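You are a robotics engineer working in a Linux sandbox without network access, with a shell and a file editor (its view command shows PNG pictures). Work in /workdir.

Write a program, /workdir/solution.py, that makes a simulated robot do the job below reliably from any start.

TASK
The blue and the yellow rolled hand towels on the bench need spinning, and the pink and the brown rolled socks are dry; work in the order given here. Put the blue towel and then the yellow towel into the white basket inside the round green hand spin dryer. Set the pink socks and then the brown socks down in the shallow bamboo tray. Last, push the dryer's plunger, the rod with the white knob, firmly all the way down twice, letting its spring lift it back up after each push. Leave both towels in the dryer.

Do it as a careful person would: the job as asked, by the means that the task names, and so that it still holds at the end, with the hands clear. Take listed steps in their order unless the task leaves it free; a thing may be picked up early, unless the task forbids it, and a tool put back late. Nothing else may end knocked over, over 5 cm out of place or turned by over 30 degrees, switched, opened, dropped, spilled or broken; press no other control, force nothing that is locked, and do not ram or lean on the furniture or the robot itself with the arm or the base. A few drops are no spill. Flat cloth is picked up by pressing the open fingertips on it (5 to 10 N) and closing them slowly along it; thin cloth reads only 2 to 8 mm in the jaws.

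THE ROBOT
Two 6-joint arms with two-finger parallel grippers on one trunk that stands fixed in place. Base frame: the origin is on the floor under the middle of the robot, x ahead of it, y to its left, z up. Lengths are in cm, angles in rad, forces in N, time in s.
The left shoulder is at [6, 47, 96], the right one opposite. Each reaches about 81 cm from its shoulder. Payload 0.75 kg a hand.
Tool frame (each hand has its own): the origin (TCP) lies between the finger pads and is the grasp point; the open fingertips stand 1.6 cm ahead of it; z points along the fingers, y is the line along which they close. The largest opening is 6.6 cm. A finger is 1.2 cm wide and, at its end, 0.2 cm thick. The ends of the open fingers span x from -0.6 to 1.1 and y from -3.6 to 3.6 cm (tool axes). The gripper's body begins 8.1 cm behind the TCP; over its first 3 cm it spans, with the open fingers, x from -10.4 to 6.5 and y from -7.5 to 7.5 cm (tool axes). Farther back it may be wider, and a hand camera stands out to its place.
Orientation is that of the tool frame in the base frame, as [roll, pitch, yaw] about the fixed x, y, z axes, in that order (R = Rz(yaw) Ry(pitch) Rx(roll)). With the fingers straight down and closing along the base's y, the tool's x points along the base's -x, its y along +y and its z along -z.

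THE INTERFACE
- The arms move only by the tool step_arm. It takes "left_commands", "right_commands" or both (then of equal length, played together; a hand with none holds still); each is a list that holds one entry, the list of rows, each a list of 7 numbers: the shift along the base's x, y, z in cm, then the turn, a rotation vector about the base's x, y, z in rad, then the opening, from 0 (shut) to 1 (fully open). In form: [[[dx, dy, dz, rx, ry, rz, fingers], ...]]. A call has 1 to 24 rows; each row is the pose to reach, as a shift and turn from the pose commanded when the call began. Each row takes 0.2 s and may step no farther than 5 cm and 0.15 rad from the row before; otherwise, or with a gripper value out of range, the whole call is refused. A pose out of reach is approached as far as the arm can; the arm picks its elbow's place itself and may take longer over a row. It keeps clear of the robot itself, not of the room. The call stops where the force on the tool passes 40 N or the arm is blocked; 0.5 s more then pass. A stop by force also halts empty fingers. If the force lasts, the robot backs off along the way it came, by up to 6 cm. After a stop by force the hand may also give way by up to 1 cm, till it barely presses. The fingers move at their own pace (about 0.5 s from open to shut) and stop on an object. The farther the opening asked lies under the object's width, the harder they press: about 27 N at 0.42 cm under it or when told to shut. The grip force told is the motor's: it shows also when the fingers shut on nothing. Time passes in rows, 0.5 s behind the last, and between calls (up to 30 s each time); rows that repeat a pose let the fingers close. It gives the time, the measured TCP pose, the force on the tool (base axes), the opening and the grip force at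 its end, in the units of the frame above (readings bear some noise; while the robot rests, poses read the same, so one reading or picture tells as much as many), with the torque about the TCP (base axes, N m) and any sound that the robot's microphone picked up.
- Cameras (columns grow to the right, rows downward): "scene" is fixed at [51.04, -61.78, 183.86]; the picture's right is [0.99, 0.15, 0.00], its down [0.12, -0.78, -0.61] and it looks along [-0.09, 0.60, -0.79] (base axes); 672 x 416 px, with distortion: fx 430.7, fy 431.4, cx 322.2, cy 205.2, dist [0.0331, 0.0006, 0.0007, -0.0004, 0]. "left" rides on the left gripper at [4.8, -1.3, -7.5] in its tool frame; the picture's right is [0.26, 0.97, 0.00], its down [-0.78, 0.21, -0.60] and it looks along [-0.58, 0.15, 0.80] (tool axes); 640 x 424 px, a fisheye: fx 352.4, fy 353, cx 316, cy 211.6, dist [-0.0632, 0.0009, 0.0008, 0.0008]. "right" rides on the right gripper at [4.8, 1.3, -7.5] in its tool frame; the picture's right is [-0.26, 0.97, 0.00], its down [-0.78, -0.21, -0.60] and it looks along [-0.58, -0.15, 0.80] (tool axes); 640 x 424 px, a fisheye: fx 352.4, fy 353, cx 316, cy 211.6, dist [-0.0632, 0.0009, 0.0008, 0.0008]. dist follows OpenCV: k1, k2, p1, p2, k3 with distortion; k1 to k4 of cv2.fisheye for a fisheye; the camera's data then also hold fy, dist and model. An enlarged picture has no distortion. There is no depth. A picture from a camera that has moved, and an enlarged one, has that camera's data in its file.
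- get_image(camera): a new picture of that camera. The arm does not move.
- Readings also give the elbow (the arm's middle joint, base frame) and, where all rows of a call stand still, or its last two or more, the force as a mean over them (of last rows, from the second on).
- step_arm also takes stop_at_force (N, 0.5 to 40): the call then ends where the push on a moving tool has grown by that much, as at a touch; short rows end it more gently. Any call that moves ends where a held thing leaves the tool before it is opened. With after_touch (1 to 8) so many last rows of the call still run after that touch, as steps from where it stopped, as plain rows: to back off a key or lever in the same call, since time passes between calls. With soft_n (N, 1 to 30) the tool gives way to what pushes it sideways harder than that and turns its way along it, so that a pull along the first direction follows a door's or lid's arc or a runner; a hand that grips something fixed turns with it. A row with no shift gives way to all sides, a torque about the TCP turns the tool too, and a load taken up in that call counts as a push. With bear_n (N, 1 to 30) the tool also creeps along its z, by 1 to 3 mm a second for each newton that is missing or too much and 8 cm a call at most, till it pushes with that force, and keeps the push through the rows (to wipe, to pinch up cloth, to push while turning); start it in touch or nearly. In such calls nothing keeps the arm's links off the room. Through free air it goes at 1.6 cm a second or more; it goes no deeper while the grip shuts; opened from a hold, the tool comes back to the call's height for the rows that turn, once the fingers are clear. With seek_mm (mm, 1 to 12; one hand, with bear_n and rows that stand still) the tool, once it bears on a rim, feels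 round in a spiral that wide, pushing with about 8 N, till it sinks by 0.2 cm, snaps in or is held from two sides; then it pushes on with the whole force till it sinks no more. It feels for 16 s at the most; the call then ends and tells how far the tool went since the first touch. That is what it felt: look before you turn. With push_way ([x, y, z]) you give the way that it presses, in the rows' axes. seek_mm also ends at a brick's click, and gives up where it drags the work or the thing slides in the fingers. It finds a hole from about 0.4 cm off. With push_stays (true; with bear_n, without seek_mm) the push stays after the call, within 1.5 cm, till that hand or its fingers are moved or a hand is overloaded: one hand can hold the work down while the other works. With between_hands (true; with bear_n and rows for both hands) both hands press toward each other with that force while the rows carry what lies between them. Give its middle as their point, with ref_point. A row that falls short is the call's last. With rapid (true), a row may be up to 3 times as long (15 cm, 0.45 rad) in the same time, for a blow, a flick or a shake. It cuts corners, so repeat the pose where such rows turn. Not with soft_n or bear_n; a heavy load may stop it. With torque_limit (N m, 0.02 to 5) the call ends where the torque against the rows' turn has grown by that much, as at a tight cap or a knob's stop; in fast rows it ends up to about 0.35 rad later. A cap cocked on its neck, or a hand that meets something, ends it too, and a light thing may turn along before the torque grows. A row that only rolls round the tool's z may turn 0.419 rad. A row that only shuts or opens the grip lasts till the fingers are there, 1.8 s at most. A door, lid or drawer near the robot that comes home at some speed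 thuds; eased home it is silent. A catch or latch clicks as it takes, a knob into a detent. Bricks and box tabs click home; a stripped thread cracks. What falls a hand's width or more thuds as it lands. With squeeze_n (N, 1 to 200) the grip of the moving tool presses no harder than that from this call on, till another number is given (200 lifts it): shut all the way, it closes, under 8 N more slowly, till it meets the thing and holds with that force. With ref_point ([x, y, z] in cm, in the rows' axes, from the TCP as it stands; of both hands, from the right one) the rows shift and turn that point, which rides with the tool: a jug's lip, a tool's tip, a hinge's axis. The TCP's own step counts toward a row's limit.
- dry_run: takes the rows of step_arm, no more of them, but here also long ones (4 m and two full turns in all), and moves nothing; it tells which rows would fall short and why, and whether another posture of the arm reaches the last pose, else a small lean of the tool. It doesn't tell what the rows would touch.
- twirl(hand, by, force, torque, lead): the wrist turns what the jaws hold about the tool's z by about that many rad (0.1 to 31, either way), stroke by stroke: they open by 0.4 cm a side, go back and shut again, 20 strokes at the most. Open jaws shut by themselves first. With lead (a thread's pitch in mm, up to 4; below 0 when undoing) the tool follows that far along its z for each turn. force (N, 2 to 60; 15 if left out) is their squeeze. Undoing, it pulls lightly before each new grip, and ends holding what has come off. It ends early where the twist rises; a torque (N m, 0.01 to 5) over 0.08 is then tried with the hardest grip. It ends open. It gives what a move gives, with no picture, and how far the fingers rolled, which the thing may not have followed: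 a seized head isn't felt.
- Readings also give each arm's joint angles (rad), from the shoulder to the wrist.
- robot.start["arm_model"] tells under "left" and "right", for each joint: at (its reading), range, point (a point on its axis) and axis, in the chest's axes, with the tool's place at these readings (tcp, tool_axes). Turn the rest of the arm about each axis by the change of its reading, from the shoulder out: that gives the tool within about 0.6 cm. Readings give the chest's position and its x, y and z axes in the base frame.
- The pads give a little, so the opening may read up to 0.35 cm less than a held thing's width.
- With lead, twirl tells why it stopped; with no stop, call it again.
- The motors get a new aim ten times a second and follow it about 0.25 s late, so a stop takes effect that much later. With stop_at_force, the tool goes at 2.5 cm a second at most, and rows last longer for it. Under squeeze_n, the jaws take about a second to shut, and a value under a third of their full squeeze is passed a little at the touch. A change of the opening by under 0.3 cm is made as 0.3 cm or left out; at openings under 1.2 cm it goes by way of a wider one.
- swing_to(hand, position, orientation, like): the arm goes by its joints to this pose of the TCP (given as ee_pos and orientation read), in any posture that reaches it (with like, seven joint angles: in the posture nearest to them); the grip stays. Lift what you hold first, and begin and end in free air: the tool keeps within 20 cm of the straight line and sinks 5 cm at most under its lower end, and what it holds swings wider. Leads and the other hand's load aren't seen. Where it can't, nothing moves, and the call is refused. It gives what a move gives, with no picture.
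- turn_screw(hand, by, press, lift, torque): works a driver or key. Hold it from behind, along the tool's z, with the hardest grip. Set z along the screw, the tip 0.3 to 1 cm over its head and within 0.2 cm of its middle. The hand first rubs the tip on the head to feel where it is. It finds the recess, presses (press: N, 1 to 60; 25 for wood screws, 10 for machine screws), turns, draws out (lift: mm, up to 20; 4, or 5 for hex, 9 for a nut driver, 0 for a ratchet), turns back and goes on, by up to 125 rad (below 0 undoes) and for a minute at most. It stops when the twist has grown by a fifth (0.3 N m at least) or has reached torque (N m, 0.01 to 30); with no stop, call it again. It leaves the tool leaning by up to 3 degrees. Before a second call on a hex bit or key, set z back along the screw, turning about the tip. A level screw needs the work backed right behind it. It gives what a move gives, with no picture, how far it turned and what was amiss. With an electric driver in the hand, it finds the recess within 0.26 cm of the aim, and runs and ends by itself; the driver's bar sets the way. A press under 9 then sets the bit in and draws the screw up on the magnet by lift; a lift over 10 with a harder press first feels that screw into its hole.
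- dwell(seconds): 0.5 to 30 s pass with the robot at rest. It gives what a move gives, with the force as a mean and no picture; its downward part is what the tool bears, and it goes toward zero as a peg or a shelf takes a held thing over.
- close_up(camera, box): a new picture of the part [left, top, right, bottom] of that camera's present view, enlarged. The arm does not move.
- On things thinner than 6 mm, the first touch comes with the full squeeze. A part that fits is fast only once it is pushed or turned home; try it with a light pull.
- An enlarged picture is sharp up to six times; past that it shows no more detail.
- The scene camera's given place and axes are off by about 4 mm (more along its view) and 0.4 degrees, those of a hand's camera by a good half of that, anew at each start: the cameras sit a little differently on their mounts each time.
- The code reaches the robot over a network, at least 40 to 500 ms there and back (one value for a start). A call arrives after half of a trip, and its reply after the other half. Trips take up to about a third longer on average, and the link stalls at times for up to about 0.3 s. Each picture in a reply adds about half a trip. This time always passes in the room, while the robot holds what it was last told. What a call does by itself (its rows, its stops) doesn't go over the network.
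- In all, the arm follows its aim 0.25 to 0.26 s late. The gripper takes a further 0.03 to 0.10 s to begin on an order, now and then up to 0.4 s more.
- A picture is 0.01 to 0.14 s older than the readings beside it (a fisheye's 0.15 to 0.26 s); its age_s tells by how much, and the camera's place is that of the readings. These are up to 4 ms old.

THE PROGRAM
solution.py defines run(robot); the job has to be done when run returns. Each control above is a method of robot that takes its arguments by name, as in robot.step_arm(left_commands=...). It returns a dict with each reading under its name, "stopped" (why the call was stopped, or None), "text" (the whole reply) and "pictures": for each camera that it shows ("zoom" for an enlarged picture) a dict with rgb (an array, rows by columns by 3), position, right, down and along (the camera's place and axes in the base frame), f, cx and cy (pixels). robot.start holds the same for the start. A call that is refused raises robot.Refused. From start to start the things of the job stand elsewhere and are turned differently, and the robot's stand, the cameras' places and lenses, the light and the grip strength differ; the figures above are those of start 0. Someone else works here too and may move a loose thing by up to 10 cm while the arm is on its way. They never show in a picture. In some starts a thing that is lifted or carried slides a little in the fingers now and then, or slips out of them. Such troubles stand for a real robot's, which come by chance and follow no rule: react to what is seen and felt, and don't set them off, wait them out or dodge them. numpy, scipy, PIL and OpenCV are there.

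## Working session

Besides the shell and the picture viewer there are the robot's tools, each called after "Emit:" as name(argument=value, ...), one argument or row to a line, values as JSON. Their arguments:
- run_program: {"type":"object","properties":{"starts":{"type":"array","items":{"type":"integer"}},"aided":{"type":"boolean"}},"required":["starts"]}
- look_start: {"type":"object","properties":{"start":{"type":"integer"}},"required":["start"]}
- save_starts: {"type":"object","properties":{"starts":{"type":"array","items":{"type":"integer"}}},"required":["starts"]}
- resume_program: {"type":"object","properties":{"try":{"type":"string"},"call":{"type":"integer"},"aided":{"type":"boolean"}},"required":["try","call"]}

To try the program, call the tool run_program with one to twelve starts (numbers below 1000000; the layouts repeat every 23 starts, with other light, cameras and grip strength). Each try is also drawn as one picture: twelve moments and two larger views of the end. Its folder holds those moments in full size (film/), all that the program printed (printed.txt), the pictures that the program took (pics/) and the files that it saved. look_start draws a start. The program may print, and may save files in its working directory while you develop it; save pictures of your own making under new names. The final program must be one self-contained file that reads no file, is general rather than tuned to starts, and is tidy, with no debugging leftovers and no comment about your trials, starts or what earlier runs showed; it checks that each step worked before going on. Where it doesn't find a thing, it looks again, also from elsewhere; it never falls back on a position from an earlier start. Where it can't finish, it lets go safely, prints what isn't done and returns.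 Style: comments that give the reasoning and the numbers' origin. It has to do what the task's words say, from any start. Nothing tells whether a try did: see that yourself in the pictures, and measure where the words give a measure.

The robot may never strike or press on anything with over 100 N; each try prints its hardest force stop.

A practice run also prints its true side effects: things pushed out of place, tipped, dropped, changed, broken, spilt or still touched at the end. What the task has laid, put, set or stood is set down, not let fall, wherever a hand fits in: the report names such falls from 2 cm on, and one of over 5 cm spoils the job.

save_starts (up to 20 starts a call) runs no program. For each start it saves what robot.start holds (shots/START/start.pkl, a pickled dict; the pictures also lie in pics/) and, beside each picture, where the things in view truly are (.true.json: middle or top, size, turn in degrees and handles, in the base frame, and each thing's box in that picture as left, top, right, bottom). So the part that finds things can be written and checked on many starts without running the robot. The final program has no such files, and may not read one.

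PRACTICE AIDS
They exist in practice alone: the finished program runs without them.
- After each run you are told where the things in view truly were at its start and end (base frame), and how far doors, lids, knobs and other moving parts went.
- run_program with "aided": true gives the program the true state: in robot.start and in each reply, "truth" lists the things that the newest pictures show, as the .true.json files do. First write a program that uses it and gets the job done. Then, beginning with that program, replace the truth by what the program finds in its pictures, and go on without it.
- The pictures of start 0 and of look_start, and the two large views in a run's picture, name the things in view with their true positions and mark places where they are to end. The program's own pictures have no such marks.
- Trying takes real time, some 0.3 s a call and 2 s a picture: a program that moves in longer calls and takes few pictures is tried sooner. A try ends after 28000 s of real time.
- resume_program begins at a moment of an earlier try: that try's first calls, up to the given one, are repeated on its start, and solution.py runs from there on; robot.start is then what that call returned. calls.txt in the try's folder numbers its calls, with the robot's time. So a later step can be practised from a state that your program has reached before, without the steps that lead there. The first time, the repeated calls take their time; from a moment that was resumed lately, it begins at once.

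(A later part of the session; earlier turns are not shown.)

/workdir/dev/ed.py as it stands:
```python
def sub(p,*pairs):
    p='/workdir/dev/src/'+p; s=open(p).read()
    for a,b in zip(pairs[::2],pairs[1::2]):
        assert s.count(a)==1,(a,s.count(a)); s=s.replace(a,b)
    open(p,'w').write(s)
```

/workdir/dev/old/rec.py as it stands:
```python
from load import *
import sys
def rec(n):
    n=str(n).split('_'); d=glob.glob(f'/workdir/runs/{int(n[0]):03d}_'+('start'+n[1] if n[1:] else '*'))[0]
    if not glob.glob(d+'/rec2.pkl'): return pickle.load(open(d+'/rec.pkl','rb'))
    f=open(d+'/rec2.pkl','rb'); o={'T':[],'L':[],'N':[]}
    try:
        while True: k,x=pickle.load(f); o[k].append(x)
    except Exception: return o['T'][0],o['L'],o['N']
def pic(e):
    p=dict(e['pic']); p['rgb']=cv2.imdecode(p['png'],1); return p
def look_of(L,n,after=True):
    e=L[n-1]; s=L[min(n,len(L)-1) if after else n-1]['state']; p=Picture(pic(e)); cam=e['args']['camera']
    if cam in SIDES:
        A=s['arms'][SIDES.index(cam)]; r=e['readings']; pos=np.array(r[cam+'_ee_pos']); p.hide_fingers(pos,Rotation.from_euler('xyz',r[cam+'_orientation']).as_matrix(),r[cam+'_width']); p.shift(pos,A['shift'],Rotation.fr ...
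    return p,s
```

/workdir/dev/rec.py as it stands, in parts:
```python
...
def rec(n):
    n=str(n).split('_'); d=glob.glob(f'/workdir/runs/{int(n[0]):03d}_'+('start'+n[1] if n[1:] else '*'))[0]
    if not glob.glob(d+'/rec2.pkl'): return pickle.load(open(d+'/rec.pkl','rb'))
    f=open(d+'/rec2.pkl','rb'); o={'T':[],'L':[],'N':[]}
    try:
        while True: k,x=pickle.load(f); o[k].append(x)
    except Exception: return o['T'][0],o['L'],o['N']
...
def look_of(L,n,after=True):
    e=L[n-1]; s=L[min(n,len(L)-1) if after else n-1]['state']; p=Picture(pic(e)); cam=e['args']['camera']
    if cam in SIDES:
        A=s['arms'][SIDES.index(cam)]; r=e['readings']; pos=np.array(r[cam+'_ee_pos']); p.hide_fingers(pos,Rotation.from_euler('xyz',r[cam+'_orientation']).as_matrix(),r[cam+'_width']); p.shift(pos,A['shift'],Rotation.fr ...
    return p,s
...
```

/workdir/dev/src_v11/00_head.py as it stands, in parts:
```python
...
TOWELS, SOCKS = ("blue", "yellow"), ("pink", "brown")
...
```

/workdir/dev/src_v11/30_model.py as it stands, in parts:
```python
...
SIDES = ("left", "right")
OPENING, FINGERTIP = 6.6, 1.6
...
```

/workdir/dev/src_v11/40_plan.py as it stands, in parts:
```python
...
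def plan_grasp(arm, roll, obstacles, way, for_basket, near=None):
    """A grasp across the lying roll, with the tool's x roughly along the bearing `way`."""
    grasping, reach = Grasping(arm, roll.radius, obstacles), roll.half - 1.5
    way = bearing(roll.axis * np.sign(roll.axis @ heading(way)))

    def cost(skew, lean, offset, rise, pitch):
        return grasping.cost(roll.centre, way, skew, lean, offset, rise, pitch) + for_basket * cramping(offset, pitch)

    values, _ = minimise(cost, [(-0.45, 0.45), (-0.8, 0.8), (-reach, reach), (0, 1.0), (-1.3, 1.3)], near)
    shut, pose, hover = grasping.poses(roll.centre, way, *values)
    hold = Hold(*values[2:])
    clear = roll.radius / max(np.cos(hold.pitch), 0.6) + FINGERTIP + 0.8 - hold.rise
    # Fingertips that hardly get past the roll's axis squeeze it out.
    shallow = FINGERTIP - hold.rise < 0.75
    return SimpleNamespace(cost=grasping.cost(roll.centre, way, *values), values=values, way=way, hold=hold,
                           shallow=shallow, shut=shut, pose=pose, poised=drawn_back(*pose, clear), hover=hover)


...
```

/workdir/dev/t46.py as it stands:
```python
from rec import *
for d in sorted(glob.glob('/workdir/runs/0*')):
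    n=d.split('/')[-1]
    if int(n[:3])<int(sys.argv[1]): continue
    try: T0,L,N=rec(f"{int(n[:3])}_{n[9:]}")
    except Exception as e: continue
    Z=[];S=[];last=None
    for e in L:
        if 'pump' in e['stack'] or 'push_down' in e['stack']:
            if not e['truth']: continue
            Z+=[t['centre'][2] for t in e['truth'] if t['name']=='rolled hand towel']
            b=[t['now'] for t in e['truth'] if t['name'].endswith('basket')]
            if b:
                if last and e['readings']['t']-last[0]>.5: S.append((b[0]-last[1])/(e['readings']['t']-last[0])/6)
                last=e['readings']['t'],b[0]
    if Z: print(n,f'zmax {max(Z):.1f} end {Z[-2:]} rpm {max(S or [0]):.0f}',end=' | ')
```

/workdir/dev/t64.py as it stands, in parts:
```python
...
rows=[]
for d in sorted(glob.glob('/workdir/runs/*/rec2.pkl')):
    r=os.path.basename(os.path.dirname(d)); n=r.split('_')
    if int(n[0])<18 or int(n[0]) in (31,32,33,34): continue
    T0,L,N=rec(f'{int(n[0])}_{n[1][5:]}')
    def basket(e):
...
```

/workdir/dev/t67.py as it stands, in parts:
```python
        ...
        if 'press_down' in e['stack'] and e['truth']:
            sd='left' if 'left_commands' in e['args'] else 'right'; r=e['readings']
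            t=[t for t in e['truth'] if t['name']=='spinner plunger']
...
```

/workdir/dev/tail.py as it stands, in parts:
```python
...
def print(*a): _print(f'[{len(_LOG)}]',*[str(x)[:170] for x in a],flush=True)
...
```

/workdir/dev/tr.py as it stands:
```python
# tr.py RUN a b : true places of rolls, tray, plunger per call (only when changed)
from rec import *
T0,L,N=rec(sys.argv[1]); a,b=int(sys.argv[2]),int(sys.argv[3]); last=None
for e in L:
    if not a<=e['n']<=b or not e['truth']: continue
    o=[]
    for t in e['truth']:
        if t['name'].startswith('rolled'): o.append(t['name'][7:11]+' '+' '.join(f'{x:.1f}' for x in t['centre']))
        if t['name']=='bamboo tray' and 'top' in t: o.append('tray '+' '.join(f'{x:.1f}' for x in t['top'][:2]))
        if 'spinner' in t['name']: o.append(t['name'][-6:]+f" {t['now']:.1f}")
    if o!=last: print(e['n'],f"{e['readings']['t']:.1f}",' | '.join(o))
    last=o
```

```bash
cd /workdir/dev; python3 t67.py 40 v; python3 t46.py 40; python3 r.py 40_235 38 62 | cut -c1-220; python3 tr.py 40_235 44 54 | cut -c1-250
```

```text
040 208 el1.3 5.56:30 6.25:31 6.45:32 6.67:32 6.93:33 7.00:34 7.00:36 7.00:40
040 208 el1.3 5.25:31 6.12:31 6.38:33 6.49:32 6.64:33 6.75:32 6.88:33 7.00:36 7.00:38 5.17:17S
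040 221 el1.4 5.46:30 6.13:31 6.34:32 6.52:32 6.74:32 6.92:33 7.00:37
040 221 el1.4 5.48:31 6.17:32 6.37:32 6.54:33 6.69:33 6.85:33 7.00:35 7.00:39
040 222 el1.7 5.17:27 6.08:29 6.53:30 6.77:31 7.00:33 7.00:39
040 222 el1.7 5.17:28 6.09:31 6.39:30 6.73:32 6.91:32 7.00:36 5.86:17S
040 232 el1.7 5.12:26 6.11:28 6.44:29 6.71:29 6.94:30 7.00:39
040 232 el1.7 5.06:25 5.97:28 6.46:29 6.69:29 6.93:29 7.00:39
040 233 el1.4 5.30:28 6.39:30 6.66:32 6.80:32 7.00:32 7.00:36 7.00:39
040 233 el1.4 5.35:29 6.21:30 6.63:31 6.85:32 7.00:32 7.00:39
040 234 el1.6 5.75:23 6.43:23 6.79:23 7.00:32
040 234 el1.7 5.69:22 6.56:25 6.94:25 7.00:31
040 235 el1.5 5.92:27 6.34:26 6.68:26 6.95:26 7.00:36
040 235 el1.4 5.22:28 6.13:28 6.42:28 6.65:28 6.95:28 7.00:36
040 302 el1.5 5.03:25 5.90:26 6.63:26 6.91:26 7.00:35
040 302 el1.4 5.02:25 5.97:27 6.51:26 7.00:29 7.00:33 7.00:34 7.00:37
040 303 el1.6 5.11:28 6.07:30 6.47:31 6.70:32 6.90:32 7.00:38
040 303 el1.7 5.04:29 5.94:30 6.56:31 6.81:32 6.96:33 5.89:15S
040 304 el1.5 5.31:26 6.23:26 6.60:26 6.92:25 7.00:31
040 304 el1.5 5.34:25 6.22:26 6.55:26 6.92:25 7.00:32
040 305 el1.7 6.03:32 6.41:32 6.57:32 6.72:34 6.91:34 6.98:33 5.87:18S
040 305 el1.7 5.34:28 6.20:31 6.60:32 6.77:32 6.93:32 7.00:39
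040 73 el1.7 5.84:32 6.39:33 6.49:33 6.72:34 6.81:34 6.93:34 5.78:17S
040 73 el1.7 5.99:33 6.44:34 6.58:34 6.62:33 6.85:34 6.97:35 5.79:18S
n 24 force just before the stop [23.12 25.22 31.73 33.57 34.06 34.36]
read-true depth [-0.42 -0.41 -0.32 -0.17  0.07  0.1   0.1 ]
force change per free step [-1.29 -1.19 -0.54  0.47  1.44  2.42  2.55]
n 11 N/cm at the stop [ 3.39 10.21 17.13 34.65 40.15] progress/command [0.   0.   0.06 0.1  0.1 ]
040_start208 zmax 92.1 end [92.1, 92.1] rpm 305 | 040_start221 zmax 92.2 end [92.1, 92.1] rpm 286 | 040_start222 zmax 92.2 end [92.1, 92.1] rpm 328 | 040_start232 zmax 92.2 end [92.1, 92.1] rpm 297 | 040_start233 zmax 92.2 end [92.1, 92.1] rpm 311 | 040_start234 zmax 92.2 end [92.1, 92.1] rpm 325 | 040_start235 zmax 92.2 end [92.1, 92.1] rpm 336 | 040_start302 zmax 92.2 end [92.1, 92.1] rpm 322 | 040_start303 zmax 92.2 end [92.1, 92.1] rpm 317 | 040_start304 zmax 92.2 end [92.1, 92.1] rpm 328 | 040_start305 zmax 92.2 end [92.1, 92.1] rpm 290 | 040_start73 zmax 92.2 end [92.1, 92.1] rpm 315 | 38 62s rake/settle_at/move_to rx3 at 65.4 -13.2 89.1 w1.4 F 1 1 6
39 64s deliver/rake/move_to rx9 at 60.0 -16.2 89.0 w1.4 F 16 17 -3
40 66s deliver/rake/move_to rx5 at 59.8 -16.4 93.9 w1.4 F -1 -2 -8
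41 66s locate/glance/scene_picture ye(62.7 -17.9) unsure=
42 71s travel/travel_to/travel rx8 at 56.0 -12.8 93.6 w6.6 F -8 -10 -2
43 71s look_again/look/hand_picture r shift -0.1 1.2 0.0 twist -3.1 -5.1 1.0 ye(62.8 -18.2)
44 73s deliver/pick/move_to rx5 at 59.2 -15.2 90.5 w6.6 F -20 -19 1
45 73s look_again/look/hand_picture r shift -0.1 1.1 0.0 twist -4.2 -6.0 1.0 ye(62.8 -18.1)
46 75s close_on/settle_at/move_to rx5 at 63.1 -17.9 88.4 w6.6 F -24 -20 3
47 76s pick/close_on/move_to rx2 at 62.6 -18.4 87.8 w6.6 F 24 22 -3
48 80s pick/close_on/set_fingers rx1 at 62.5 -18.5 87.7 w0.9 F 13 12 0
49 82s pick/close_on/move_to rx6 at 55.6 -13.0 92.1 w1.6 F 0 -1 -9
50 84s travel/travel_to/travel rx14 at 55.6 -12.9 93.2 w0.0 F -7 -8 -1 STOP
51 85s _run_code/recover/set_fingers lx1 at 29.9 47.0 115.8 w6.6 F -0 0 -0
52 86s _run_code/recover/set_fingers rx1 at 55.6 -12.9 93.1 w0.0 F -6 -7 1
53 86s _run_code/recover/move_to rx1 at 55.6 -12.9 93.1 w0.0 F -5 -8 1
54 86s locate/glance/scene_picture ye(55.6 -15.9) unsure=
55 91s travel/travel_to/travel rx10 at 50.4 -11.8 95.7 w6.6 F 18 21 1
56 91s look_again/look/hand_picture r shift -0.2 1.0 0.0 twist -2.5 -5.1 -0.5 ye(55.5 -15.9)
57 93s deliver/pick/move_to rx6 at 53.4 -14.0 91.7 w6.6 F 3 4 6
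58 93s look_again/look/hand_picture r shift -0.0 0.7 0.0 twist -4.0 -5.2 0.4 ye(54.6 -15.8)
59 94s pick/close_on/move_to rx2 at 52.3 -13.9 90.9 w6.6 F 4 2 4
60 96s close_on/settle_at/move_to rx5 at 54.6 -15.7 87.6 w6.6 F 3 4 5
61 100s pick/close_on/set_fingers rx1 at 54.6 -15.9 87.1 w1.5 F -1 -1 3
62 102s pick/close_on/move_to rx7 at 49.4 -11.5 95.4 w1.4 F -1 -2 -8
44 73.2 hand 43.6 -37.3 92.1 | hand 63.0 -18.5 87.2 | sock 42.8 6.3 87.7 | tray 57.0 10.0 | sock 35.1 20.7 87.7 | lunger -0.0 | basket -0.0
46 75.4 hand 43.6 -37.3 92.1 | hand 64.2 -19.7 87.2 | sock 42.8 6.3 87.7 | tray 57.0 10.0 | sock 35.1 20.7 87.7 | lunger -0.0 | basket -0.0
47 76.5 hand 43.6 -37.3 92.1 | hand 65.0 -19.2 87.2 | sock 42.8 6.3 87.7 | tray 57.0 10.0 | sock 35.1 20.7 87.7 | lunger -0.0 | basket -0.0
48 79.9 hand 43.6 -37.3 92.1 | hand 64.8 -19.3 87.1 | sock 42.8 6.3 87.7 | tray 57.0 10.0 | sock 35.1 20.7 87.7 | lunger -0.0 | basket -0.0
49 81.7 hand 43.6 -37.3 92.1 | hand 57.8 -13.9 90.8 | sock 42.8 6.3 87.7 | tray 57.0 10.0 | sock 35.1 20.7 87.7 | lunger -0.0 | basket -0.0
50 84.0 hand 43.6 -37.3 92.1 | hand 56.0 -16.1 87.2 | sock 42.8 6.3 87.7 | tray 57.0 10.0 | sock 35.1 20.7 87.7 | lunger -0.0 | basket -0.0
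51 84.8 hand 43.6 -37.3 92.1 | hand 56.0 -16.2 87.2 | sock 42.8 6.3 87.7 | tray 57.0 10.0 | sock 35.1 20.7 87.7 | lunger -0.0 | basket -0.0
```

```bash
cd /workdir/dev; python3 r.py 40_235 28 42 | cut -c1-200; python3 tr.py 40_235 34 44 | cut -c1-100; python3 - <<'EOF'
from rec import *
np.set_printoptions(precision=2,suppress=True)
for run in ('40_235','40_304'):
    T0,L,N=rec(run); print(run)
    for x in N:
        if 26<x[0]<62 and x[1] in('plan_grasp','plan_rake'): print(x[0],x[1],'%.1f'%x[2]['cost'],x[2]['values'],x[2].get('shallow'),np.round(x[2].get('way',0),2))
EOF
python3 v.py 40_235 3 520 41 43 45 54 56 58
```

```text
28 44s put_down/lay_down/move_to rx4 at 43.5 -36.0 96.6 w5.2 F -1 -2 -9
29 47s put_down/travel_to/travel rx6 at 42.9 -36.9 110.1 w5.2 F -18 -9 -11
30 48s travel/travel_to/travel rx5 at 42.6 -34.9 115.0 w6.6 F -1 0 -9
31 48s inspect/look/hand_picture r shift -0.2 -0.2 0.0 twist -3.8 -0.1 -1.6 bl(42.9 -37.0) ye(64.5 -16.1) unsure=
32 48s locate/glance/scene_picture
33 48s locate/glance/scene_picture
34 57s travel/travel_to/travel rx14 at 57.2 -9.6 93.3 w6.6 F 4 5 6
35 57s look_again/look/hand_picture r shift -0.1 0.9 0.0 twist -3.1 -2.6 1.2 ye(64.6 -17.6)
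36 57s look_again/look/hand_picture r shift 0.0 0.9 0.0 twist -3.3 -2.5 1.4 unsure=ye
37 61s rake/settle_at/move_to rx9 at 65.2 -13.2 91.6 w1.7 F -24 -23 2
38 62s rake/settle_at/move_to rx3 at 65.4 -13.2 89.1 w1.4 F 1 1 6
39 64s deliver/rake/move_to rx9 at 60.0 -16.2 89.0 w1.4 F 16 17 -3
40 66s deliver/rake/move_to rx5 at 59.8 -16.4 93.9 w1.4 F -1 -2 -8
41 66s locate/glance/scene_picture ye(62.7 -17.9) unsure=
42 71s travel/travel_to/travel rx8 at 56.0 -12.8 93.6 w6.6 F -8 -10 -2
34 57.3 hand 43.6 -37.3 92.1 | hand 65.1 -17.4 87.1 | sock 42.8 6.3 87.7 | tray 57.0 10.0 | sock 35.
39 64.1 hand 43.6 -37.3 92.1 | hand 62.2 -18.8 87.0 | sock 42.8 6.3 87.7 | tray 57.0 10.0 | sock 35.
40 65.7 hand 43.6 -37.3 92.1 | hand 63.1 -18.5 87.2 | sock 42.8 6.3 87.7 | tray 57.0 10.0 | sock 35.
42 71.1 hand 43.6 -37.3 92.1 | hand 63.0 -18.5 87.2 | sock 42.8 6.3 87.7 | tray 57.0 10.0 | sock 35.
40_235
33 plan_grasp 237.1 [-0.16  0.8  -4.75  0.99  0.84] True -1.11
33 plan_grasp 224.2 [-0.06 -0.73  4.75  0.96 -1.19] True 2.03
33 plan_grasp 8.2 [ 0.04  0.78 -0.01  0.79  0.86] False -1.11
33 plan_grasp 8.3 [ 0.14 -0.66  0.01  0.76 -0.94] False 2.03
33 plan_rake 244.5 [-1.18  1.3  -1.03 -3.5   1.03  2.49  8.92] None 0
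33 plan_rake 7.8 [-0.8   1.13 -0.05 -1.98  3.55  1.13  6.45] None 0
36 plan_rake 9.5 [-0.91  1.14 -0.03 -2.21  3.57  1.09  6.12] None 0
41 plan_grasp 244.9 [-0.18  0.8  -4.75  1.    0.82] True -1.16
41 plan_grasp 222.2 [ 0.39  0.53  4.75  1.   -1.24] True 1.98
41 plan_grasp 6.7 [ 0.03  0.74 -0.    0.73  0.86] False -1.16
41 plan_grasp 7.0 [ 0.1  -0.66 -0.    0.8  -0.91] False 1.98
43 plan_grasp 7.1 [ 0.09 -0.65  0.    0.8  -0.94] False 2.01
45 plan_grasp 7.5 [ 0.09 -0.67  0.    0.79 -0.94] False 2.01
54 plan_grasp 7.7 [-0.23  0.37  4.31  0.54 -1.08] False 2.87
54 plan_grasp 8.6 [ 0.01 -0.69 -4.53  0.72  0.86] False -0.28
54 plan_grasp 2.0 [-0.09  0.23  0.    0.46 -0.68] False 2.87
54 plan_grasp 1.7 [-0.06 -0.26 -0.    0.31  0.66] False -0.28
56 plan_grasp 2.0 [-0.09  0.24 -0.    0.46 -0.67] False 2.87
58 plan_grasp 2.0 [-0.09  0.24 -0.    0.46 -0.67] False 2.83
40_304
27 plan_rake 7.3 [-0.85  1.09 -0.6  -2.35  3.5   0.41  6.38] None 0
33 plan_grasp 268.7 [-0.34  0.8  -4.75  0.99  0.83] True -1.15
33 plan_grasp 249.5 [ 0.37  0.56  4.75  1.   -1.24] True 1.99
33 plan_grasp 7.0 [ 0.01  0.73 -0.01  0.7   0.86] False -1.15
33 plan_grasp 6.7 [ 0.12 -0.57  0.    0.66 -0.98] False 1.99
35 plan_grasp 7.6 [ 0.14 -0.62  0.01  0.69 -0.98] False 1.99
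37 plan_grasp 8.0 [ 0.13 -0.65  0.02  0.72 -0.98] False 1.99
54 plan_grasp 0.0 [ 0.   -0.04 -0.01  0.2  -0.06] False 1.22
54 plan_grasp 0.0 [ 0.    0.04 -0.02  0.2   0.05] False -1.92
54 plan_grasp 0.3 [-0.   -0.06 -0.21  0.19  0.46] False 1.22
54 plan_grasp 0.3 [-0.    0.05  0.26  0.2  -0.46] False -1.92
57 plan_grasp 0.0 [ 0.   -0.05  0.01  0.2  -0.07] False 1.21
57 plan_grasp 0.0 [-0.    0.04 -0.05  0.19  0.08] False -1.93
57 plan_grasp 0.3 [-0.   -0.05 -0.23  0.2   0.44] False 1.21
57 plan_grasp 0.3 [-0.    0.05  0.26  0.2  -0.43] False -1.93
59 plan_grasp 0.0 [ 0.   -0.05  0.02  0.2  -0.07] False 1.21
61 plan_grasp 0.0 [ 0.   -0.05  0.01  0.2  -0.07] False 1.21
```

View /workdir/dev/a.png

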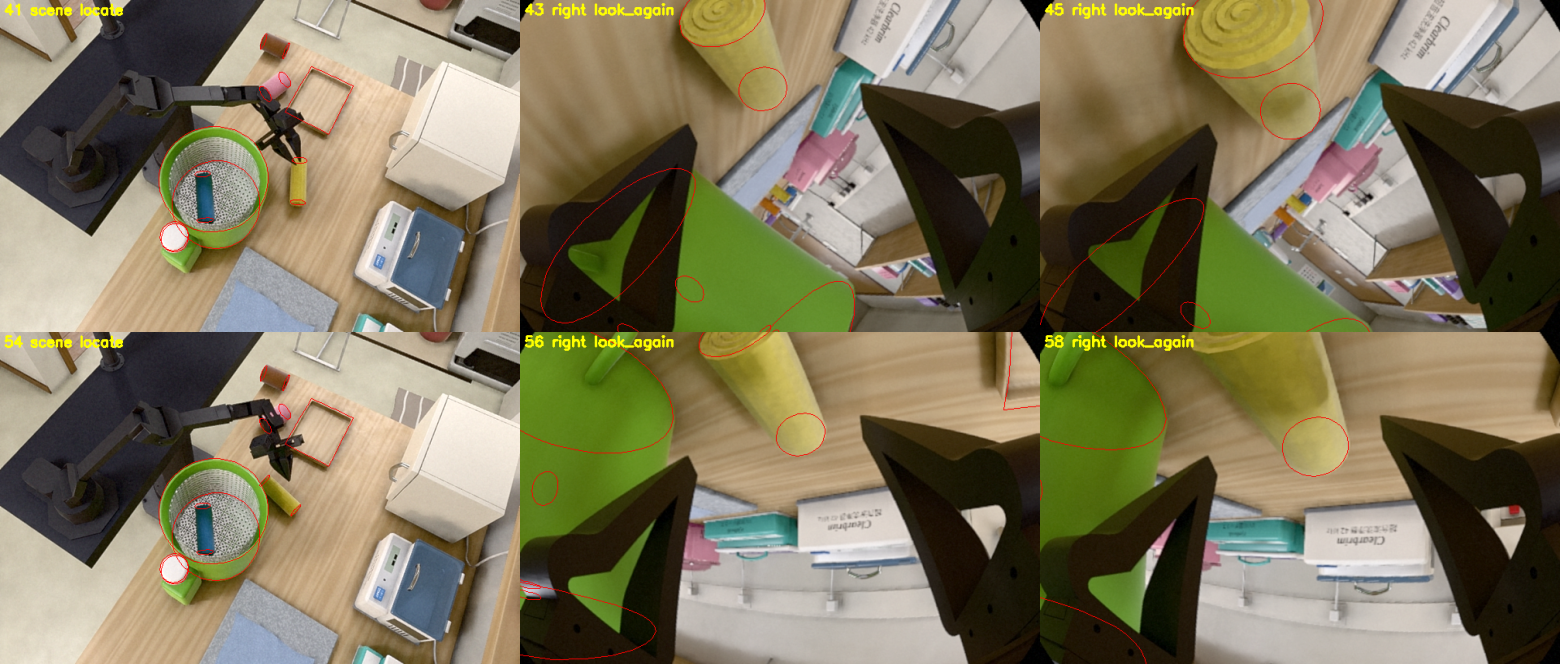

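```bash
cd /workdir/dev; cat > t68.py <<'EOF'
# every grasp: plan, width after closing and lifting, how far the roll was pushed, whether it was lost
from rec import *
import os
rows=[]
for d in sorted(glob.glob('/workdir/runs/*/rec2.pkl')):
    r=os.path.basename(os.path.dirname(d)); n=r.split('_')
    if int(n[0])<int(sys.argv[1]) or int(n[0]) in (31,32,33,34): continue
    T0,L,N=rec(f'{int(n[0])}_{n[1][5:]}')
    k=0
    while k<len(L):
        e=L[k]
        if 'close_on' in e['stack']:
            j=k
            while j+1<len(L) and 'close_on' in L[j+1]['stack']: j+=1
            sd='left' if 'left_commands' in e['args'] else 'right'; i=SIDES.index(sd)
            note=[x for x in N if x[0]<e['n'] and x[1]=='plan_grasp'][-1][2]
            shut=[x for x in L[k:j+1] if x['stack'][-1]=='set_fingers']
            col=shut[0]['state']['arms'][i]['colour'] if shut else '-'
            w1=shut[0]['readings'][sd+'_width'] if shut else -1; w2=L[j]['readings'][sd+'_width']
            m=j+1; out='lost'
            while m<len(L) and L[m]['state']['arms'][i]['colour']:
                if 'lay_down' in L[m]['stack'] and L[m]['stack'][-1]=='set_fingers': out='laid'
                m+=1
            rows.append((note['cost'],note['values'],w1,w2,out,col,sd,r,e['n'])); k=j
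        k+=1
np.set_printoptions(precision=2,suppress=True)
for lo,hi in((0,1),(1,2),(2,3),(3,4),(4,5),(5,6),(6,7),(7,8),(8,99)):
    R=[x for x in rows if lo<=x[0]<hi]; print(lo,hi,len(R),'lost',sum(x[4]=='lost' for x in R))
for P in(TOWELS,SOCKS):
    R=[x for x in rows if x[5] in P and x[4]=='laid']; print(P,np.percentile([x[2] for x in R],[0,1,5,50,100]),np.percentile([x[3] for x in R],[0,1,5,50,100]))
for x in sorted(rows,key=lambda x:x[0]):
    if x[0]>4 or x[4]=='lost': print('%.1f'%x[0],x[1],'w %.2f %.2f'%x[2:4],*x[4:])
EOF
python3 t68.py 18
```

```text
0 1 310 lost 1
1 2 43 lost 1
2 3 13 lost 0
3 4 9 lost 0
4 5 4 lost 0
5 6 2 lost 0
6 7 3 lost 0
7 8 3 lost 1
8 99 3 lost 0
('blue', 'yellow') [1.07 1.2  1.36 1.52 2.13] [0.86 1.04 1.18 1.34 1.97]
('pink', 'brown') [2.02 2.25 2.43 2.62 2.81] [1.73 2.08 2.12 2.22 3.86]
0.2 [ 0.   -0.02  0.24  0.2  -0.32] w 0.24 0.24 lost yellow right 018_start83 29
1.9 [-0.09  0.23  0.01  0.4  -0.73] w 3.54 3.54 lost blue right 026_start92 10
4.3 [-0.12  0.46  0.    0.75 -0.69] w 1.54 1.26 laid yellow right 029_start124 29
4.3 [-0.12  0.45 -0.    0.6  -0.9 ] w 1.44 1.22 laid blue right 028_start108 10
4.5 [-0.12  0.06  2.48  0.37 -0.99] w 1.82 1.76 laid yellow right 018_start85 118
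4.8 [ 0.04 -0.16 -1.21  0.55 -0.27] w 1.25 1.22 laid blue right 026_start85 31
5.4 [-0.22  0.03  3.5   0.27 -0.98] w 1.95 1.70 laid blue right 018_start85 62
5.6 [-0.1   0.55  0.01  0.83 -0.73] w 1.44 1.33 laid yellow right 035_start216 29
6.1 [ 0.01  0.3   4.1   0.5  -1.06] w 1.44 1.44 laid yellow left 036_start229 51
6.4 [-0.02 -0.02  0.    0.17 -0.95] w 1.80 1.55 laid blue right 028_start105 30
7.0 [ 0.11 -0.64  0.01  0.78 -0.91] w 1.07 1.07 laid yellow right 035_start212 39
7.2 [ 0.01  0.09  0.02  0.43 -0.93] w 1.48 1.25 laid yellow right 029_start130 38
7.5 [ 0.09 -0.67  0.    0.79 -0.94] w 0.95 1.61 lost yellow right 040_start235 46
8.0 [ 0.13 -0.65  0.02  0.72 -0.98] w 1.29 0.88 laid yellow right 040_start304 38
10.7 [-0.01  0.08 -0.02  0.46 -0.46] w 1.41 1.18 laid blue right 036_start223 28
11.4 [ 0.17 -0.51  0.    0.54 -1.14] w 1.60 1.32 laid yellow right 028_start120 57
15.9 [-0.11 -0.02 -0.4   0.45 -0.53] w 1.55 1.33 laid blue right 028_start108 29
```

```bash
cd /workdir/dev; python3 - <<'EOF'
from ed import sub
sub('40_plan.py','''    # Fingertips that hardly get past the roll's axis squeeze it out.
    shallow = FINGERTIP - hold.rise < 0.75
''','''    # Fingertips that hardly get past the roll's axis squeeze it out; pitched, their 1.2 cm end leads by a corner.
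    shallow = FINGERTIP * np.cos(hold.pitch) + 0.6 * abs(np.sin(hold.pitch)) - hold.rise < 0.75
''')
EOF
awk 'length>120' src/*.py; ./build.sh dev; python3 -c "print([(s,s%23) for s in (235,304,212,258,281,120,250,273,296,216,239,262)])"
```

```text
1874 ../solution.py
[(235, 5), (304, 5), (212, 5), (258, 5), (281, 5), (120, 5), (250, 20), (273, 20), (296, 20), (216, 9), (239, 9), (262, 9)]
```

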